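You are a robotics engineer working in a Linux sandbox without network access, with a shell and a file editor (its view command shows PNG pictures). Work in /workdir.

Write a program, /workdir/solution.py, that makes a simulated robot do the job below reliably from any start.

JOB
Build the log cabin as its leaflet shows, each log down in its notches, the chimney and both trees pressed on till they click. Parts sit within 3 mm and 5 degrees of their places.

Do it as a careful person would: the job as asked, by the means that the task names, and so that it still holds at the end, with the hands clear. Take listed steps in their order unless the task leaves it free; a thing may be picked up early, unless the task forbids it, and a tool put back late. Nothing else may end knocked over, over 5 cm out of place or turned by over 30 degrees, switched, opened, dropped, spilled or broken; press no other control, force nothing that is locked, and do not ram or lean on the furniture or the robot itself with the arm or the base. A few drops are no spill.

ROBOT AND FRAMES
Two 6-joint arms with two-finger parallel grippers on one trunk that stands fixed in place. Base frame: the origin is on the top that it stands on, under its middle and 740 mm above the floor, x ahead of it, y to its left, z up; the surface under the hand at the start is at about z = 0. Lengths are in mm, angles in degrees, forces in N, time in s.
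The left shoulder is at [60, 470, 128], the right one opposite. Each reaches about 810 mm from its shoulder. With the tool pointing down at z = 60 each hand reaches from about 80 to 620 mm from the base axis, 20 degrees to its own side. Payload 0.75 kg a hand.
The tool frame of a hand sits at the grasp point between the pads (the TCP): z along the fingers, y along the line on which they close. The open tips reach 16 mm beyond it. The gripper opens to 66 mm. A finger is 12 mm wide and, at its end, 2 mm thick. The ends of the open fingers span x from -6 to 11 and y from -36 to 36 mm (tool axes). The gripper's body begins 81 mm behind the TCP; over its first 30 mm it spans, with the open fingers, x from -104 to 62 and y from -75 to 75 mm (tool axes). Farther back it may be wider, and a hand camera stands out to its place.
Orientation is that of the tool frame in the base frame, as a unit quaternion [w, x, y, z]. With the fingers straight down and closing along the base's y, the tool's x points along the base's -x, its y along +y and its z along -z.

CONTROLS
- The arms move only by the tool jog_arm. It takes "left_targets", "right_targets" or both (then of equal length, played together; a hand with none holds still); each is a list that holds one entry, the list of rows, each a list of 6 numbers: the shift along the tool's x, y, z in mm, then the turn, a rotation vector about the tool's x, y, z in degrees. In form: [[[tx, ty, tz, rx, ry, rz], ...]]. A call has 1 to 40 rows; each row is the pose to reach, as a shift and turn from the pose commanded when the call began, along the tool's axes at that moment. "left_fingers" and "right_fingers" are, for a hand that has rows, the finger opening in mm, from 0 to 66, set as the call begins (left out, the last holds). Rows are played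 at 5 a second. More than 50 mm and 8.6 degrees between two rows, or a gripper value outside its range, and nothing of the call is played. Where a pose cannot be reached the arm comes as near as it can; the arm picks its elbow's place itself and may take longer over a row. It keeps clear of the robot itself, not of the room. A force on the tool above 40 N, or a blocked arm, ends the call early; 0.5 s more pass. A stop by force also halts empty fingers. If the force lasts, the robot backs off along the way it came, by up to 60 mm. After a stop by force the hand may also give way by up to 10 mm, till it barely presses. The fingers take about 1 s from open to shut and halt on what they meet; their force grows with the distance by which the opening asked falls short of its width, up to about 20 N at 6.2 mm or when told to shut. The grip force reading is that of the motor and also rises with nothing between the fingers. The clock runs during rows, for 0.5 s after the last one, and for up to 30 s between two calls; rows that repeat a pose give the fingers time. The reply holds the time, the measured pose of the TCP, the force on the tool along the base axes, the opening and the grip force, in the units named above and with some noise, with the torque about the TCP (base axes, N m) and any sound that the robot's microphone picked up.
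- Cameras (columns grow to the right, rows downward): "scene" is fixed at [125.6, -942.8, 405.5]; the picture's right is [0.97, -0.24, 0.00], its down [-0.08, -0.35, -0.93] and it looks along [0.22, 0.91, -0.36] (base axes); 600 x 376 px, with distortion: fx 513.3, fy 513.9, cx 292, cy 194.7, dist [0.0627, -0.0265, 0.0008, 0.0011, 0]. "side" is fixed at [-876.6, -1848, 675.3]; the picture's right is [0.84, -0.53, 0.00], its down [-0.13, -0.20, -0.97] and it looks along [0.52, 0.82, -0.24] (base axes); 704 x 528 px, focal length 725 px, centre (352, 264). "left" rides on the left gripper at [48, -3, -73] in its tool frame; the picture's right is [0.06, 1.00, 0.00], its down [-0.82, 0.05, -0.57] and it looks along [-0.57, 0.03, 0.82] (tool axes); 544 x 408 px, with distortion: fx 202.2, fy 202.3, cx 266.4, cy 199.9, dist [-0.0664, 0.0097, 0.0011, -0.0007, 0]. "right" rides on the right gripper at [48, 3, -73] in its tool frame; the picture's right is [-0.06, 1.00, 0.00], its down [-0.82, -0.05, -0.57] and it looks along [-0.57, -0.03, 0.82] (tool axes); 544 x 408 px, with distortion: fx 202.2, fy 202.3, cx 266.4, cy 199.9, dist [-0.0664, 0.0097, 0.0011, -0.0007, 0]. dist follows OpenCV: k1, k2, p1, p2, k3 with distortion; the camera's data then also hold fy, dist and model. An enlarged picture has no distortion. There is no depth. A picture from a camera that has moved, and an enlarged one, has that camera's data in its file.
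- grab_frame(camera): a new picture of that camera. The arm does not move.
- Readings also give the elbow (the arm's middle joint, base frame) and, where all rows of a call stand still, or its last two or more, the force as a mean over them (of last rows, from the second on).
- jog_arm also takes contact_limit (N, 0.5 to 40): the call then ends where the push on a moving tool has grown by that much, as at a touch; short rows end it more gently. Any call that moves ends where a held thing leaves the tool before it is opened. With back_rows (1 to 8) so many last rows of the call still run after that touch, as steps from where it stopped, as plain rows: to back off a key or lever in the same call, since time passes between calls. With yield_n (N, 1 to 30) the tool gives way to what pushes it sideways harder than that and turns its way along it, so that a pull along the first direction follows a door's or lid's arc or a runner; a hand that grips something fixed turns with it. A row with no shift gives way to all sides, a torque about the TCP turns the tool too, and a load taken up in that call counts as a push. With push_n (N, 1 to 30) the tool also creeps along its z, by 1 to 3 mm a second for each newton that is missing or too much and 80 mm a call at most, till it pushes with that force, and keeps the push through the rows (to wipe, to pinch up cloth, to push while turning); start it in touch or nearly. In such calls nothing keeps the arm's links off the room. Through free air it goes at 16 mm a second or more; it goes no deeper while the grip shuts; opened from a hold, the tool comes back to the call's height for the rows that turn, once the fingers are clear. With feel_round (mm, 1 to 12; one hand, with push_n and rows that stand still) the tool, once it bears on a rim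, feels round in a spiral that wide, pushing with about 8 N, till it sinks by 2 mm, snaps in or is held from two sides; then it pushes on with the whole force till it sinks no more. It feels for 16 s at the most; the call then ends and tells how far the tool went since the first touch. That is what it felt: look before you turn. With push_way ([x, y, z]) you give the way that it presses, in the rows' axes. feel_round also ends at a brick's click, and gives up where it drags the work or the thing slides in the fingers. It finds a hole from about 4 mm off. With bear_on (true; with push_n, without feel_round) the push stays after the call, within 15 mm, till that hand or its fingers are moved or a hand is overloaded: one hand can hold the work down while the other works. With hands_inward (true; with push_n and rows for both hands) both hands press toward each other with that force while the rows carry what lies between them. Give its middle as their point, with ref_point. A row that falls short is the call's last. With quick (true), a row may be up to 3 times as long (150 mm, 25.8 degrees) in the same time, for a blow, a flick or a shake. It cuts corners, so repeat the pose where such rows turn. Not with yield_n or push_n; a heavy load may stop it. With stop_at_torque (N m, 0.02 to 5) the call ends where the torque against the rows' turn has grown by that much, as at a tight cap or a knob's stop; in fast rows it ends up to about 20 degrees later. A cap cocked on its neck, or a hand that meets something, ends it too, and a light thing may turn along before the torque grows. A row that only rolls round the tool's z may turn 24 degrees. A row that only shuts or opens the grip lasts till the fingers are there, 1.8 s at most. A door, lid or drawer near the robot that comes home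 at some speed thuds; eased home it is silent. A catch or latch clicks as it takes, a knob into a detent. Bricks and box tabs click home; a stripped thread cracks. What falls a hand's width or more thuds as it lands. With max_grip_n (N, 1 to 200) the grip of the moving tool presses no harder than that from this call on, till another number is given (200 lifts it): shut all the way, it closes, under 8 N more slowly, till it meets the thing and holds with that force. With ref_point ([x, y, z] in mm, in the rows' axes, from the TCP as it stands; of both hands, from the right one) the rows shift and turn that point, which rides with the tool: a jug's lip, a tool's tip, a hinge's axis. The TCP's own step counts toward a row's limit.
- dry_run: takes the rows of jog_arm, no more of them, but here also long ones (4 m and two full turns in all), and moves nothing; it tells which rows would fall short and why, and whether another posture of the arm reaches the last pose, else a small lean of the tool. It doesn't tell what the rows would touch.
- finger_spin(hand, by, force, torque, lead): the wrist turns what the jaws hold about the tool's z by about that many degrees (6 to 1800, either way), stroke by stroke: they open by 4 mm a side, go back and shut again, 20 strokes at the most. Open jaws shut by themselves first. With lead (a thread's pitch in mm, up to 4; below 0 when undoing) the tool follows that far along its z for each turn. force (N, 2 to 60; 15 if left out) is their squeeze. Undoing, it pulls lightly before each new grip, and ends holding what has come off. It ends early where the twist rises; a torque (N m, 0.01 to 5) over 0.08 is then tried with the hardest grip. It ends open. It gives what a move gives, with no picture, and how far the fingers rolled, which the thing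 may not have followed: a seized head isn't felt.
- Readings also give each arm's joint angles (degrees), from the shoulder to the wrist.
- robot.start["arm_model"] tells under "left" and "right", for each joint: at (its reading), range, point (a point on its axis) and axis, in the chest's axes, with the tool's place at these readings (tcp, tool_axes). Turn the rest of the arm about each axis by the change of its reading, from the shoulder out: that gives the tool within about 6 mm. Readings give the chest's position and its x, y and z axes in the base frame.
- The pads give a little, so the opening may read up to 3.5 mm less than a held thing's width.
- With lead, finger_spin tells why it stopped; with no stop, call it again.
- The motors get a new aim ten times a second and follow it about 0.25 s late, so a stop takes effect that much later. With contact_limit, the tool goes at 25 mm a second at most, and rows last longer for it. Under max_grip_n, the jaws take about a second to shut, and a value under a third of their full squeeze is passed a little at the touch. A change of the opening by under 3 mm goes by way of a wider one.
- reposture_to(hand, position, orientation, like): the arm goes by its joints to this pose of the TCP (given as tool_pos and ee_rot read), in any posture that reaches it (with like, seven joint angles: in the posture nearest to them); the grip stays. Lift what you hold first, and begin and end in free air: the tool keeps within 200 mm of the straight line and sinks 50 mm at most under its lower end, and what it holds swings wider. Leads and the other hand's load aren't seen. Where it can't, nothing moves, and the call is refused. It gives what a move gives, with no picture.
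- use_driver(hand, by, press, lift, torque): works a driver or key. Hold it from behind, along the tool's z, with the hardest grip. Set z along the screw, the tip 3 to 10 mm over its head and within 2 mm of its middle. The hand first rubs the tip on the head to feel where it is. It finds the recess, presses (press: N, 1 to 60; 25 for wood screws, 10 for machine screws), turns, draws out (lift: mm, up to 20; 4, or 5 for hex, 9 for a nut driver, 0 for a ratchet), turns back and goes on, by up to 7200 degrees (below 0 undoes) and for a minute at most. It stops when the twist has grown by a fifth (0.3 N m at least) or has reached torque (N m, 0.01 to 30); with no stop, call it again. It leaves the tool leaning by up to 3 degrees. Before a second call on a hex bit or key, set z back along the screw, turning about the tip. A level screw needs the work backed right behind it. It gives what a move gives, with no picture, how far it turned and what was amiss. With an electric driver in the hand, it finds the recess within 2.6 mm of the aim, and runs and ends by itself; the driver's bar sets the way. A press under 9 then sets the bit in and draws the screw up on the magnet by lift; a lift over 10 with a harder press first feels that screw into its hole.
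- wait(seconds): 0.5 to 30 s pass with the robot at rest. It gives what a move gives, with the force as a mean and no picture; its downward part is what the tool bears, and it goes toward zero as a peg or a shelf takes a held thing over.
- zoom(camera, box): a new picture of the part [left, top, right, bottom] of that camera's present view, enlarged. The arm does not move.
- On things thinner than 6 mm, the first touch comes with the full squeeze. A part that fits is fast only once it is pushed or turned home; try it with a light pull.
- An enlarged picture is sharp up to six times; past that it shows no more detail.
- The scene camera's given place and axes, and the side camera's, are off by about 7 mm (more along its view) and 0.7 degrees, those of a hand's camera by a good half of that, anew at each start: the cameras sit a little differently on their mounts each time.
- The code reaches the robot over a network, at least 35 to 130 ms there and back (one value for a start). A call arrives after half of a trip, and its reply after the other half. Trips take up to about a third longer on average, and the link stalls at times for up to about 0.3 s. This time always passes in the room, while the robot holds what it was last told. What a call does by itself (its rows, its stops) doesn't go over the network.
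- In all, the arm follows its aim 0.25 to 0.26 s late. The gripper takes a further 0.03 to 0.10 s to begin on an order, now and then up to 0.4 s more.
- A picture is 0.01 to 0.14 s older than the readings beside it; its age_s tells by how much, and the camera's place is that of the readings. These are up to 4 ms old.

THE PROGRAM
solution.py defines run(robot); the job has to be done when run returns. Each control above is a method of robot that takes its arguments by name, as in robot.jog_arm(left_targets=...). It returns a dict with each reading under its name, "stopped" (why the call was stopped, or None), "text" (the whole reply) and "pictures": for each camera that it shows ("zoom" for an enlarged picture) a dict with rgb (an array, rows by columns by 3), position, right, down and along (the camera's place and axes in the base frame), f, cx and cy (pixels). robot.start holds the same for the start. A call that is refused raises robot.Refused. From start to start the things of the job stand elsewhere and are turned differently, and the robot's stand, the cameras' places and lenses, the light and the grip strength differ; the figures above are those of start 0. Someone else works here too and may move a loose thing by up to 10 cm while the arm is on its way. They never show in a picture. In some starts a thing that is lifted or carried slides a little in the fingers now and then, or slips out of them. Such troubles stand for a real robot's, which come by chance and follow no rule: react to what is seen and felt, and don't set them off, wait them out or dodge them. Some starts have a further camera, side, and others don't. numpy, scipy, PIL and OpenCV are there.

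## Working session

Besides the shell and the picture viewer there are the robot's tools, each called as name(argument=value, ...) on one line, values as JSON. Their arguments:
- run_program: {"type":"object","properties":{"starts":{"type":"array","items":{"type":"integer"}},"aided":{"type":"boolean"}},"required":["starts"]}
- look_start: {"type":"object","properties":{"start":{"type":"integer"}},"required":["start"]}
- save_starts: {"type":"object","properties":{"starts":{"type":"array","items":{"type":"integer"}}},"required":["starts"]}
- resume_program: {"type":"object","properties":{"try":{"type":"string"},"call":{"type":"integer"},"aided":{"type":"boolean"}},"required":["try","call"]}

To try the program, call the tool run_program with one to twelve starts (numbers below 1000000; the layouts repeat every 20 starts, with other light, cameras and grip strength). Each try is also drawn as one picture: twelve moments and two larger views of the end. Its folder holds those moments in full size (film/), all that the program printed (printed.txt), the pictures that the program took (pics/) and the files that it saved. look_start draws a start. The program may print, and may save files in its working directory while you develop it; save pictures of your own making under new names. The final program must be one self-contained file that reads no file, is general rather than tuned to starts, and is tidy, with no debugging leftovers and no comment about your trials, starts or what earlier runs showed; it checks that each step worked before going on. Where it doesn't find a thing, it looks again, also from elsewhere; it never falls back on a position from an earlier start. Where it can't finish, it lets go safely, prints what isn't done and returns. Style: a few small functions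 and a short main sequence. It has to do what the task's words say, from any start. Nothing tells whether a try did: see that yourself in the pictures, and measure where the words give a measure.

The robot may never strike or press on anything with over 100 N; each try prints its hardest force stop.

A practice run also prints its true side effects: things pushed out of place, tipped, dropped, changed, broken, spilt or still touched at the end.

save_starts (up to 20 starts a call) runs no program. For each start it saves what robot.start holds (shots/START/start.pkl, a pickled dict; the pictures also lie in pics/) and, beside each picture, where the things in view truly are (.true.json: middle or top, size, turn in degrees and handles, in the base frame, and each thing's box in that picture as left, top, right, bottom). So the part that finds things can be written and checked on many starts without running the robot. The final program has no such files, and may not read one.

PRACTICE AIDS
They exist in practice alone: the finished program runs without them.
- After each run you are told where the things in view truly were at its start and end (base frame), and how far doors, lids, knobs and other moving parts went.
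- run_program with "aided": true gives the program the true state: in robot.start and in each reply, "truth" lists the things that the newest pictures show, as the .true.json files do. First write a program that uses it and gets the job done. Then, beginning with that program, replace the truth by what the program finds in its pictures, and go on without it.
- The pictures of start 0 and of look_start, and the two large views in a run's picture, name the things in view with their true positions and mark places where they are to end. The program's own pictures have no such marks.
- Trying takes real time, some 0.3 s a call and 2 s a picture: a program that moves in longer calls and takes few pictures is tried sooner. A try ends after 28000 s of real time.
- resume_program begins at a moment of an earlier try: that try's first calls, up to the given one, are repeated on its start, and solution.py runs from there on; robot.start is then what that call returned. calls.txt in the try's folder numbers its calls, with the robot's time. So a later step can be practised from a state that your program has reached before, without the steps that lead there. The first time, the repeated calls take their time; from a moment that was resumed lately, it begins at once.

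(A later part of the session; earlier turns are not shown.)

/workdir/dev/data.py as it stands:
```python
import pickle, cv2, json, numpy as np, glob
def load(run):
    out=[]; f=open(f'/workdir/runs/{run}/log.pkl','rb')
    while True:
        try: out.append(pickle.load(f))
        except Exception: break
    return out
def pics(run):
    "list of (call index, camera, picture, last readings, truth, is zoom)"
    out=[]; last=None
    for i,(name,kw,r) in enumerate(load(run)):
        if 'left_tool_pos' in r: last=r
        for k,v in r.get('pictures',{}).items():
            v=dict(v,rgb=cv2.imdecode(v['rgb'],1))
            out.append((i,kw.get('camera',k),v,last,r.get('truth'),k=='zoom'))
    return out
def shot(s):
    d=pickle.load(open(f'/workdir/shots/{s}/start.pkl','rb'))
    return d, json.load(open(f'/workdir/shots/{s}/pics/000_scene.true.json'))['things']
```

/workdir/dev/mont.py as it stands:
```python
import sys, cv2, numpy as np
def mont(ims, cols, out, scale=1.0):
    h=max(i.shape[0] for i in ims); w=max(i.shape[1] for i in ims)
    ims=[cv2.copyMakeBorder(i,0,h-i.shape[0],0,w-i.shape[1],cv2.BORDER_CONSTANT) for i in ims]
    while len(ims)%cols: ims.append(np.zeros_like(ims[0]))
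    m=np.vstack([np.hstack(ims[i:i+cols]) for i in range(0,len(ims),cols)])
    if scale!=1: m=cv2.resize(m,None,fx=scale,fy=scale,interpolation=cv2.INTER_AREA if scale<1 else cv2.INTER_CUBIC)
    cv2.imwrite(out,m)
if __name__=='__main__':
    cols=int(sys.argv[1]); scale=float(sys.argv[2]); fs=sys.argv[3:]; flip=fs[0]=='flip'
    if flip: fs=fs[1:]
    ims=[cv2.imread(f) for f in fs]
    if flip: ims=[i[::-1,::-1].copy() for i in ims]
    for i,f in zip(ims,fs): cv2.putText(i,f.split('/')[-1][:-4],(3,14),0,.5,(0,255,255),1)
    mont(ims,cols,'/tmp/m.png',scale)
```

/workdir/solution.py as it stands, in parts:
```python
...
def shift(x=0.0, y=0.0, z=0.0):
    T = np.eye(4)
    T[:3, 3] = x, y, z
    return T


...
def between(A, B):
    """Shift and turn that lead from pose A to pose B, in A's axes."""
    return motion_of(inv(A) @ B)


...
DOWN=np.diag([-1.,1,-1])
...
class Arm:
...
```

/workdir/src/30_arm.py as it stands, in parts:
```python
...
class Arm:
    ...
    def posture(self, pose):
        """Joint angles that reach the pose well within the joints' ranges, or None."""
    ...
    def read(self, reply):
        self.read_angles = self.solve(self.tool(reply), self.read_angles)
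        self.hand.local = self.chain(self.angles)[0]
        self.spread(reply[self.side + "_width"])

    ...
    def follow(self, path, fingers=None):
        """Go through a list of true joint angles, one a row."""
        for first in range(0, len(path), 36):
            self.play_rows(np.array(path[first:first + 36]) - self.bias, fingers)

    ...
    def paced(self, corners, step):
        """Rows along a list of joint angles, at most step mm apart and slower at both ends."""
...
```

View /workdir/start0/pics/000_scene.png

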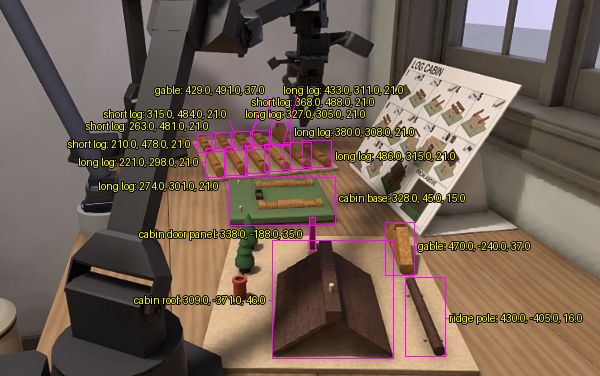

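View /workdir/start0/pics/000_side.png

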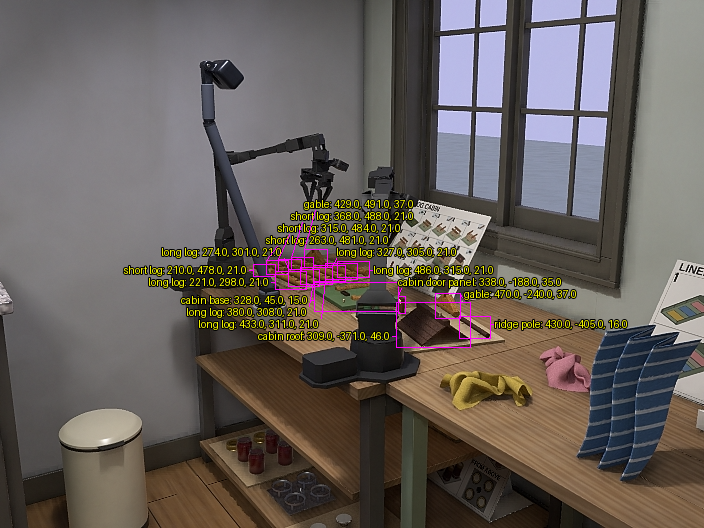

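```bash
cd /workdir && for r in runs/*; do echo $r $(ls $r/pics/*.png | wc -l); done; python3 -c "
import sys; sys.path.insert(0,'dev')
from data import *
d,t=shot(0)
print(d.keys()); print(d['arm_model']); 
for x in t: print(x)
print({k:(v if k!='rgb' else v.shape) for k,v in d['pictures']['left'].items()})
"; ls runs/006_start1/pics | head -80
```

```text
runs/002_start0 8
runs/003_start0 13
runs/004_start0 37
runs/005_start0 81
runs/005_start20 81
runs/006_start1 4
runs/006_start2 4
runs/006_start3 4
runs/007_start1 4
dict_keys(['stopped', 'text', 'time_s', 'left_tool_pos', 'left_ee_rot', 'left_force', 'left_wrist_torque', 'left_width', 'left_finger_force', 'left_joint angles', 'left_elbow', 'right_tool_pos', 'right_ee_rot', 'right_force', 'right_wrist_torque', 'right_width', 'right_finger_force', 'right_joint angles', 'right_elbow', 'chest position', 'chest axes', 'pictures', 'arm_model'])
{'left': {'at': [48.96, -2.31, 0.0, 79.29, 0.03, 103.59, 48.89], 'range': [[-175.0, 175.0], [-104.0, 70.0], [0.0, 0.0], [2.0, 178.0], [-175.0, 175.0], [-105.0, 126.0], [-175.0, 175.0]], 'point': [[60.0, 470.0, -48.0], [60.0, 470.0, 0.0], [60.0, 470.0, 0.0], [91.1, 434.2, 302.2], [219.1, 287.3, 347.3], [283.0, 213.8, 369.8], [282.3, 214.5, 265.1]], 'axis': [[0.0, 0.0, -1.0], [0.7543, 0.6566, 0.0], [0.0, 0.0, 0.0], [0.7543, 0.6566, 0.0], [-0.6397, 0.7349, -0.2254], [0.7544, 0.6565, -0.0005], [0.0068, -0.0071, 1.0]], 'slides': [False, False, False, False, False, False, False], 'tcp': [281.7, 215.2, 170.1], 'tool_axes': [[-1.0, 0.0006, 0.0061], [0.0007, 1.0, 0.0071], [-0.0061, 0.0071, -1.0]]}, 'right': {'at': [54.03, 28.37, 0.0, 51.64, 0.13, 100.76, 53.81], 'range': [[-175.0, 175.0], [-104.0, 70.0], [0.0, 0.0], [2.0, 178.0], [-175.0, 175.0], [-105.0, 126.0], [-175.0, 175.0]], 'point':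 [[60.0, -470.0, -48.0], [60.0, -470.0, 0.0], [60.0, -470.0, 0.0], [174.5, -312.2, 235.7], [290.2, -152.8, 270.4], [348.0, -73.1, 287.8], [347.0, -74.1, 183.0]], 'axis': [[0.0, 0.0, 1.0], [-0.8094, 0.5873, 0.0], [0.0, 0.0, 0.0], [-0.8094, 0.5873, 0.0], [0.5784, 0.7971, 0.1735], [-0.8096, 0.587, 0.0022], [-0.0096, -0.0095, -0.9999]], 'slides': [False, False, False, False, False, False, False], 'tcp': [346.2, -75.0, 88.1], 'tool_axes': [[-1.0, -0.0035, 0.0088], [-0.0036, 0.9999, -0.0094], [-0.0088, -0.0095, -0.9999]]}}
{'name': 'cabin base', 'centre': [328.0, 45.0, 15.0], 'size': [220.0, 200.0, 30.0], 'yaw': -96.0, 'tilt': 0, 'foot_top_z': [0.0, 30.0], 'box': [229, 177, 335, 225]}
{'name': 'long log', 'centre': [221.0, 298.0, 21.0], 'size': [170.0, 22.0, 24.0], 'yaw': -86.0, 'tilt': 0, 'foot_top_z': [9.0, 33.0], 'box': [205, 148, 224, 177]}
{'name': 'long log', 'centre': [274.0, 301.0, 21.0], 'size': [170.0, 22.0, 24.0], 'yaw': -86.0, 'tilt': 0, 'foot_top_z': [9.0, 33.0], 'box': [225, 146, 247, 175]}
{'name': 'short log', 'centre': [210.0, 478.0, 21.0], 'size': [125.0, 22.0, 24.0], 'yaw': -86.0, 'tilt': 0, 'foot_top_z': [9.0, 33.0], 'box': [197, 134, 211, 152]}
{'name': 'short log', 'centre': [263.0, 481.0, 21.0], 'size': [125.0, 22.0, 24.0], 'yaw': -86.0, 'tilt': 0, 'foot_top_z': [9.0, 33.0], 'box': [215, 132, 231, 151]}
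{'name': 'long log', 'centre': [327.0, 305.0, 21.0], 'size': [170.0, 22.0, 24.0], 'yaw': -86.0, 'tilt': 0, 'foot_top_z': [9.0, 33.0], 'box': [245, 145, 269, 173]}
{'name': 'long log', 'centre': [380.0, 308.0, 21.0], 'size': [170.0, 22.0, 24.0], 'yaw': -86.0, 'tilt': 0, 'foot_top_z': [9.0, 33.0], 'box': [264, 144, 290, 171]}
{'name': 'short log', 'centre': [315.0, 484.0, 21.0], 'size': [125.0, 22.0, 24.0], 'yaw': -86.0, 'tilt': 0, 'foot_top_z': [9.0, 33.0], 'box': [233, 131, 250, 150]}
{'name': 'short log', 'centre': [368.0, 488.0, 21.0], 'size': [125.0, 22.0, 24.0], 'yaw': -86.0, 'tilt': 0, 'foot_top_z': [9.0, 33.0], 'box': [252, 130, 269, 149]}
{'name': 'long log', 'centre': [433.0, 311.0, 21.0], 'size': [170.0, 22.0, 24.0], 'yaw': -86.0, 'tilt': 0, 'foot_top_z': [9.0, 33.0], 'box': [283, 142, 311, 169]}
{'name': 'long log', 'centre': [486.0, 315.0, 21.0], 'size': [170.0, 22.0, 24.0], 'yaw': -86.0, 'tilt': 0, 'foot_top_z': [9.0, 33.0], 'box': [302, 140, 331, 167]}
{'name': 'gable', 'centre': [429.0, 491.0, 37.0], 'size': [125.0, 22.0, 55.0], 'yaw': -86.0, 'tilt': 0, 'foot_top_z': [9.0, 64.0], 'box': [271, 122, 290, 145]}
{'name': 'gable', 'centre': [470.0, -240.0, 37.0], 'size': [125.0, 22.0, 55.0], 'yaw': -104.0, 'tilt': 0, 'foot_top_z': [9.0, 64.0], 'box': [385, 222, 414, 275]}
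{'name': 'ridge pole', 'centre': [430.0, -405.0, 16.0], 'size': [158.0, 14.0, 14.0], 'yaw': -104.0, 'tilt': 0, 'foot_top_z': [9.0, 23.0], 'box': [405, 277, 445, 356]}
{'name': 'cabin door panel', 'centre': [338.0, -188.0, 35.0], 'size': [34.0, 8.0, 52.0], 'yaw': -104.0, 'tilt': 0, 'foot_top_z': [9.0, 61.0], 'box': [309, 217, 315, 250]}
{'name': 'cabin roof', 'centre': [309.0, -371.0, 46.0], 'size': [180.0, 140.0, 74.0], 'yaw': -104.0, 'tilt': 0, 'foot_top_z': [9.0, 83.0], 'box': [272, 240, 393, 358]}
{'position': array([234.9, 212.4, 370.7]), 'right': array([-0.0596,  0.9982,  0.0077]), 'down': array([0.82  , 0.0446, 0.5706]), 'along': array([ 0.5692,  0.0403, -0.8212]), 'f': 202.2, 'cx': 266.4, 'cy': 199.9, 'fy': 202.3, 'dist': array([-0.0664,  0.0097,  0.0011, -0.0007,  0.    ]), 'model': 'radial', 'age_s': 0.116, 'rgb': (408, 544, 3)}
000_left.json
000_left.png
000_right.json
000_right.png
000_scene.json
000_scene.png
000_side.json
000_side.png
```

```bash
cd /workdir && ls runs/005_start0/pics/*.png | xargs -n1 basename | tr '\n' ' '; python3 - <<'E'
import sys; sys.path.insert(0,'dev')
from data import *
for i,c,v,last,tr,z in pics('005_start0'):
    if not z and c in('left','right'): print(i,c,last[c+'_tool_pos'],np.round(v['along'],2))
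E
```

```text
000_left.png 000_right.png 000_scene.png 000_side.png 006_right.png 007_zoom.png 008_zoom.png 012_right.png 013_zoom.png 014_zoom.png 018_left.png 020_left.png 022_left.png 025_left.png 027_left.png 029_left.png 032_left.png 034_left.png 035_zoom.png 036_zoom.png 037_zoom.png 038_zoom.png 043_left.png 044_zoom.png 045_zoom.png 050_left.png 051_zoom.png 056_left.png 058_left.png 061_left.png 063_left.png 065_left.png 067_left.png 070_left.png 072_left.png 074_left.png 076_left.png 079_left.png 081_left.png 083_left.png 085_left.png 088_left.png 090_left.png 092_left.png 094_left.png 097_left.png 099_left.png 101_left.png 103_left.png 106_left.png 108_left.png 110_left.png 112_left.png 115_left.png 117_left.png 119_left.png 121_left.png 124_left.png 126_left.png 128_left.png 130_left.png 133_left.png 135_left.png 137_left.png 139_left.png 142_left.png 144_left.png 146_left.png 149_left.png 151_left.png 153_left.png 155_left.png 158_left.png 160_left.png 164_right.png 166_right.png 168_right.png 170_right.png 173_right.png 175_right.png 177_right.png 0 right [346.0, -74.8, 216.1] [ 0.57 -0.04 -0.82]
0 left [281.5, 215.3, 297.9] [ 0.57  0.04 -0.82]
5 right [298.7, -130.9, 177.6] [ 0.03  0.97 -0.25]
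10 right [298.5, -131.4, 176.4] [ 0.03  0.97 -0.25]
15 left [426.7, 62.0, 149.4] [ 0.76  0.04 -0.65]
17 left [428.5, 61.7, 149.8] [ 0.76  0.04 -0.64]
19 left [428.7, 61.6, 149.6] [ 0.76  0.04 -0.64]
21 left [428.8, 61.5, 149.6] [ 0.77  0.04 -0.64]
23 left [429.0, 61.4, 149.6] [ 0.77  0.04 -0.64]
25 left [252.4, 43.8, 115.9] [ 0.57  0.06 -0.82]
27 left [231.1, -9.0, 131.2] [ 0.04 -0.57 -0.82]
29 left [229.0, -9.9, 42.0] [ 0.03 -0.93 -0.35]
37 left [192.2, 107.6, 38.6] [ 0.94  0.03 -0.33]
43 left [282.2, 150.7, 62.0] [-0.03  0.76 -0.64]
48 left [330.7, 46.6, 111.9] [-0.02 -0.57 -0.82]
50 left [331.6, 45.2, 110.9] [-0.02 -0.57 -0.82]
52 left [332.3, 44.9, 111.3] [-0.02 -0.57 -0.82]
54 left [334.9, 44.5, 111.4] [-0.02 -0.57 -0.82]
56 left [336.9, 45.4, 111.9] [-0.02 -0.57 -0.82]
58 left [337.0, 45.3, 111.8] [-0.02 -0.57 -0.82]
60 left [335.5, 45.2, 110.7] [-0.02 -0.57 -0.82]
62 left [333.5, 45.7, 107.6] [-0.03 -0.57 -0.82]
64 left [331.3, 46.1, 105.2] [-0.03 -0.56 -0.83]
66 left [329.5, 46.1, 102.0] [-0.03 -0.56 -0.83]
68 left [327.5, 46.3, 100.1] [-0.03 -0.56 -0.83]
70 left [327.8, 46.5, 100.2] [-0.03 -0.56 -0.83]
72 left [328.9, 45.8, 101.6] [-0.03 -0.56 -0.83]
74 left [330.0, 46.5, 102.0] [-0.03 -0.56 -0.83]
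76 left [329.6, 48.4, 99.3] [-0.04 -0.56 -0.83]
78 left [329.8, 50.9, 96.2] [-0.04 -0.55 -0.83]
80 left [329.9, 52.8, 95.5] [-0.04 -0.55 -0.83]
82 left [330.0, 52.8, 95.8] [-0.04 -0.55 -0.83]
84 left [331.0, 50.9, 99.1] [-0.04 -0.56 -0.83]
86 left [331.1, 48.9, 102.1] [-0.03 -0.56 -0.83]
88 left [331.0, 46.8, 104.4] [-0.03 -0.57 -0.82]
90 left [331.3, 44.7, 108.2] [-0.03 -0.57 -0.82]
92 left [331.0, 42.4, 111.2] [-0.02 -0.57 -0.82]
94 left [331.0, 42.3, 111.1] [-0.02 -0.57 -0.82]
96 left [330.1, 43.7, 107.7] [-0.03 -0.57 -0.82]
98 left [330.3, 44.0, 107.7] [-0.03 -0.57 -0.82]
100 left [330.0, 44.6, 107.8] [-0.03 -0.57 -0.82]
102 left [329.4, 45.6, 108.1] [-0.03 -0.56 -0.83]
104 left [329.7, 45.6, 110.6] [-0.03 -0.56 -0.83]
106 left [329.9, 45.4, 110.7] [-0.03 -0.56 -0.83]
108 left [330.0, 45.3, 110.6] [-0.03 -0.56 -0.83]
110 left [330.3, 44.7, 109.9] [-0.03 -0.57 -0.82]
112 left [331.0, 44.2, 108.9] [-0.03 -0.57 -0.82]
114 left [331.1, 43.8, 108.0] [-0.03 -0.57 -0.82]
116 left [331.1, 43.5, 106.9] [-0.02 -0.57 -0.82]
118 left [330.8, 44.4, 106.1] [-0.03 -0.57 -0.82]
120 left [330.5, 44.8, 106.3] [-0.03 -0.57 -0.82]
122 left [330.4, 44.9, 75.7] [-0.02 -0.58 -0.82]
124 left [331.6, 44.8, 156.4] [-0.04 -0.55 -0.83]
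126 left [387.9, 47.2, 113.0] [-0.03 -0.57 -0.82]
128 left [389.5, 45.1, 94.0] [-0.06 -0.8  -0.6 ]
130 left [350.7, 105.0, 97.1] [ 0.56 -0.01 -0.83]
132 left [352.6, -15.3, 111.2] [ 0.58 -0.03 -0.82]
134 left [281.6, -16.3, 93.0] [ 0.57 -0.   -0.82]
136 left [281.0, 103.0, 99.5] [ 0.57 -0.01 -0.82]
138 left [281.1, 103.6, 197.3] [ 0.57 -0.01 -0.82]
140 left [280.4, 45.7, 161.4] [ 0.25 -0.24 -0.94]
143 right [279.2, -32.7, 151.5] [ 0.58 -0.03 -0.82]
145 right [251.4, -30.1, 98.9] [ 0.58 -0.04 -0.82]
147 right [330.6, -17.2, 114.4] [ 0.58 -0.03 -0.81]
149 right [290.7, 42.1, 103.4] [ 0.58 -0.03 -0.82]
151 right [329.6, 45.3, 133.7] [ 0.11  0.79 -0.6 ]
153 right [329.2, 44.9, 95.5] [ 0.12  0.8  -0.58]
155 right [300.9, -1.5, 105.6] [ 0.1   0.57 -0.81]
```

```bash
cd /workdir && python3 dev/mont.py 3 1 flip shots/1/pics/000_left.png shots/1/pics/000_right.png shots/5/pics/000_left.png shots/5/pics/000_right.png shots/9/pics/000_left.png shots/9/pics/000_right.png
```

```text
(no output)
```

View /tmp/m.png

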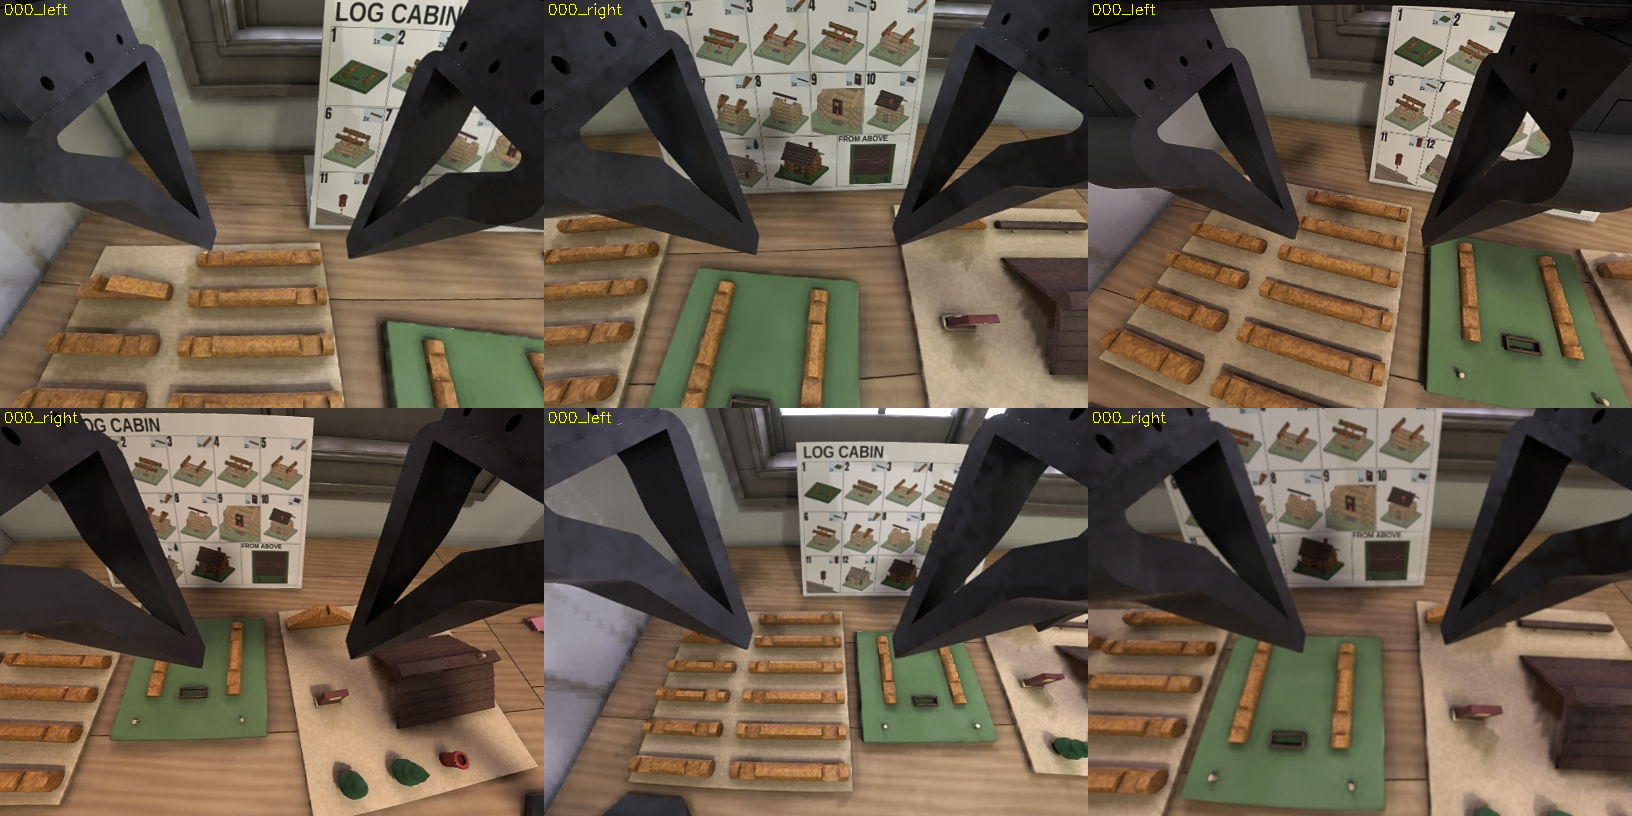

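```bash
cd /workdir && df -h . | tail -1; ls runs/005_start0; head -12 runs/005_start0/calls.txt | cut -c1-200; python3 - <<'E'
import sys; sys.path.insert(0,'dev')
from data import *
L=load('005_start0')
for name,kw,r in L[4:8]:
    print(name,kw if name!='jog_arm' else '', r.keys())
    for k,v in r['pictures'].items(): print(k,{a:(b if a!='rgb' else cv2.imdecode(b,1).shape) for a,b in v.items()})
    print(r['text'][:900])
E
```

```text
/dev/vda        252G  1.7G   80G   3% /
calls.txt
film
film.png
log.pkl
pics
printed.txt
solution.py
1 3.0 s jog_arm
2 6.2 s jog_arm
3 7.8 s jog_arm
4 8.9 s jog_arm
5 9.0 s grab_frame
6 9.1 s zoom
7 9.2 s zoom
8 12.2 s jog_arm
9 13.4 s jog_arm
10 13.4 s grab_frame
11 13.5 s zoom
12 13.6 s zoom
jog_arm  dict_keys(['stopped', 'text', 'time_s', 'left_tool_pos', 'left_ee_rot', 'left_force', 'left_mean force', 'left_wrist_torque', 'left_width', 'left_finger_force', 'left_joint angles', 'left_elbow', 'right_tool_pos', 'right_ee_rot', 'right_force', 'right_mean force', 'right_wrist_torque', 'right_width', 'right_finger_force', 'right_joint angles', 'right_elbow', "right joints allow a turn about the tool's z of", 'chest position', 'chest axes', 'truth', 'pictures'])
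time_s: 8.9
left_tool_pos: [300.5, 63.2, 151.0]
left_ee_rot: [0.0, 0.708, 0.706, 0.001]
left_force: [-6.9, 12.6, -3.6]
left_mean force: [-7.19, 13.36, -4.24]
left_wrist_torque: [-0.33, -0.11, -0.03]
left_width: 66.0
left_finger_force: 0.0
left_joint angles: [59.5, 23.5, 0.0, 72.0, -0.2, 84.6, -30.6]
left_elbow: [147.8, 316.4, 379.7]
right_tool_pos: [298.7, -130.9, 177.6]
right_ee_rot: [-0.248, 0.665, -0.661, -0.243]
right_force: [1.3, 1.0, 5.9]
right_mean force: [1.41, 1.38, 4.71]
right_wrist_torque: [-0.15, 0.2, 0.21]
right_width: 66.1
right_finger_force: 0.1
right_joint angles: [41.3, -4.7, 0.0, 114.7, 40.6, 48.1, -71.0]
right_elbow: [86.7, -448.5, 431.6]
right joints allow a turn about the tool's z of: [240.0, -100.0]
chest position: [-0.1, 0.2, 127.9]
chest axes: [[1.0, 0.0, 0.0], [0.0, 1.0, 0.0], [0.0, 0.0, 1.0]]
grab_frame {'camera': 'right'} dict_keys(['stopped', 'text', 'taken', 'truth', 'pictures'])
right {'position': array([ 295.6, -214.9,  201. ]), 'right': array([-0.9986,  0.0425,  0.0295]), 'down': array([0.0391, 0.2459, 0.9685]), 'along': array([ 0.0339,  0.9683, -0.2472]), 'f': 202.2, 'cx': 266.4, 'cy': 199.9, 'fy': 202.3, 'dist': array([-0.0664,  0.0097,  0.0011, -0.0007,  0.    ]), 'model': 'radial', 'age_s': 0.098, 'rgb': (408, 544, 3)}
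taken
zoom {'camera': 'right', 'box': [196, 179, 345, 291]} dict_keys(['stopped', 'text', '3.57 times; it has an f, cx and cy of its own', 'truth', 'pictures'])
zoom {'position': array([ 295.5, -214.9,  201. ]), 'right': array([-0.9986,  0.0425,  0.0296]), 'down': array([0.0392, 0.2459, 0.9685]), 'along': array([ 0.034 ,  0.9683, -0.2473]), 'f': 722.4, 'cx': 256.5, 'cy': 76.3, 'age_s': 0.111, 'rgb': (410, 544, 3)}
3.57 times; it has an f, cx and cy of its own
zoom {'camera': 'right', 'box': [230, 179, 310, 239]} dict_keys(['stopped', 'text', '6.77 times; it has an f, cx and cy of its own', 'truth', 'pictures'])
zoom {'position': array([ 295.5, -214.9,  201. ]), 'right': array([-0.9986,  0.0425,  0.0296]), 'down': array([0.0393, 0.246 , 0.9685]), 'along': array([ 0.034 ,  0.9683, -0.2473]), 'f': 1368.8, 'cx': 247.3, 'cy': 143.0, 'age_s': 0.112, 'rgb': (410, 544, 3)}
6.77 times; it has an f, cx and cy of its own
```

```bash
cd /workdir && cat > dev/rec.py <<'E'


# ---- development only
import pickle as _pickle, time as _time
class _Rec:
    def __init__(s, robot):
        s._r = robot; s.start = robot.start; s.Refused = robot.Refused; s.f = open('log.pkl', 'wb'); s.n = 0; s.t = 0
        s.put('start', {}, robot.start)
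    def put(s, name, kw, r):
        q = dict(r); q['pictures'] = {k: dict(v, rgb=cv2.imencode('.png', v['rgb'])[1]) for k, v in r.get('pictures', {}).items()}
        _pickle.dump((name, kw, q), s.f); s.f.flush(); s.t = r.get('time_s', s.t); s.truth = r.get('truth'); s.last = r
    def __getattr__(s, name):
        def call(**kw):
            r = getattr(s._r, name)(**kw); s.n += 1; s.put(name, kw, r); return r
        return call
np.set_printoptions(precision=2, suppress=True, linewidth=200)
_run = run
def run(robot):
    global REC
    REC = robot if hasattr(robot, 'is_replay') and type(robot).__name__ == 'Replay' else _Rec(robot)
    _run(REC)
E
cat > /tmp/t1.py <<'E'


def run(robot):
    L, R = Arm(robot, "left"), Arm(robot, "right")
    L.other, R.other = R, L
    for arm in (R, L):
        for x, y, z in [(370, 300, 250), (240, 130, 250), (200, 300, 250)]:
            pose = shift(x, 30 + arm.sign * y, z) @ DOWN
            q = arm.posture(pose)
            arm.follow(arm.paced([arm.angles, q], 40))
            print(arm.side, q, between(pose, arm.hand.pose), REC.t)
            robot.grab_frame(camera=arm.side)
E
cat src/10* src/15* src/20* src/30* /tmp/t1.py dev/rec.py > solution.py && OMP_NUM_THREADS=1 python3 - <<'E'
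import time; t=time.time()
exec(open('/workdir/solution.py').read())
print(time.time()-t)
import sys; sys.path.insert(0,'/workdir/dev')
from data import *
class Rb: start=shot(0)[0]
for s in ('left','right'):
    arm=Arm(Rb,s)
    for x, y, z in [(370, 300, 250), (240, 130, 250), (200, 300, 250)]:
        pose = shift(x, 30 + arm.sign * y, z) @ DOWN
        q=arm.posture(pose); print(q, len(arm.paced([arm.angles,q],40)))
for k in (BASE,LONG_LOG,SHORT_LOG,GABLE,POLE,PANEL,ROOF,CHIMNEY,TREE): print(k.name,len(k.shape.points),len(k.shape.cloud))
E
```

```text
0.5074527263641357
[24.32 -3.52 89.96  0.02 93.61 24.28] 6
[59.84 -0.   85.84  0.04 94.18 59.81] 5
[ 45.   -30.29 114.04   0.03  96.29  44.96] 6
[32.79  1.99 83.43  0.03 94.63 32.75] 8
[64.02 10.61 72.15  0.04 97.27 63.99] 5
[ 54.95 -21.62 107.63   0.04  94.03  54.91] 9
cabin base 2480 926
long log 914 374
short log 674 266
gable 820 298
ridge pole 1100 264
door 188 68
roof 968 491
chimney 420 108
tree 900 230
```

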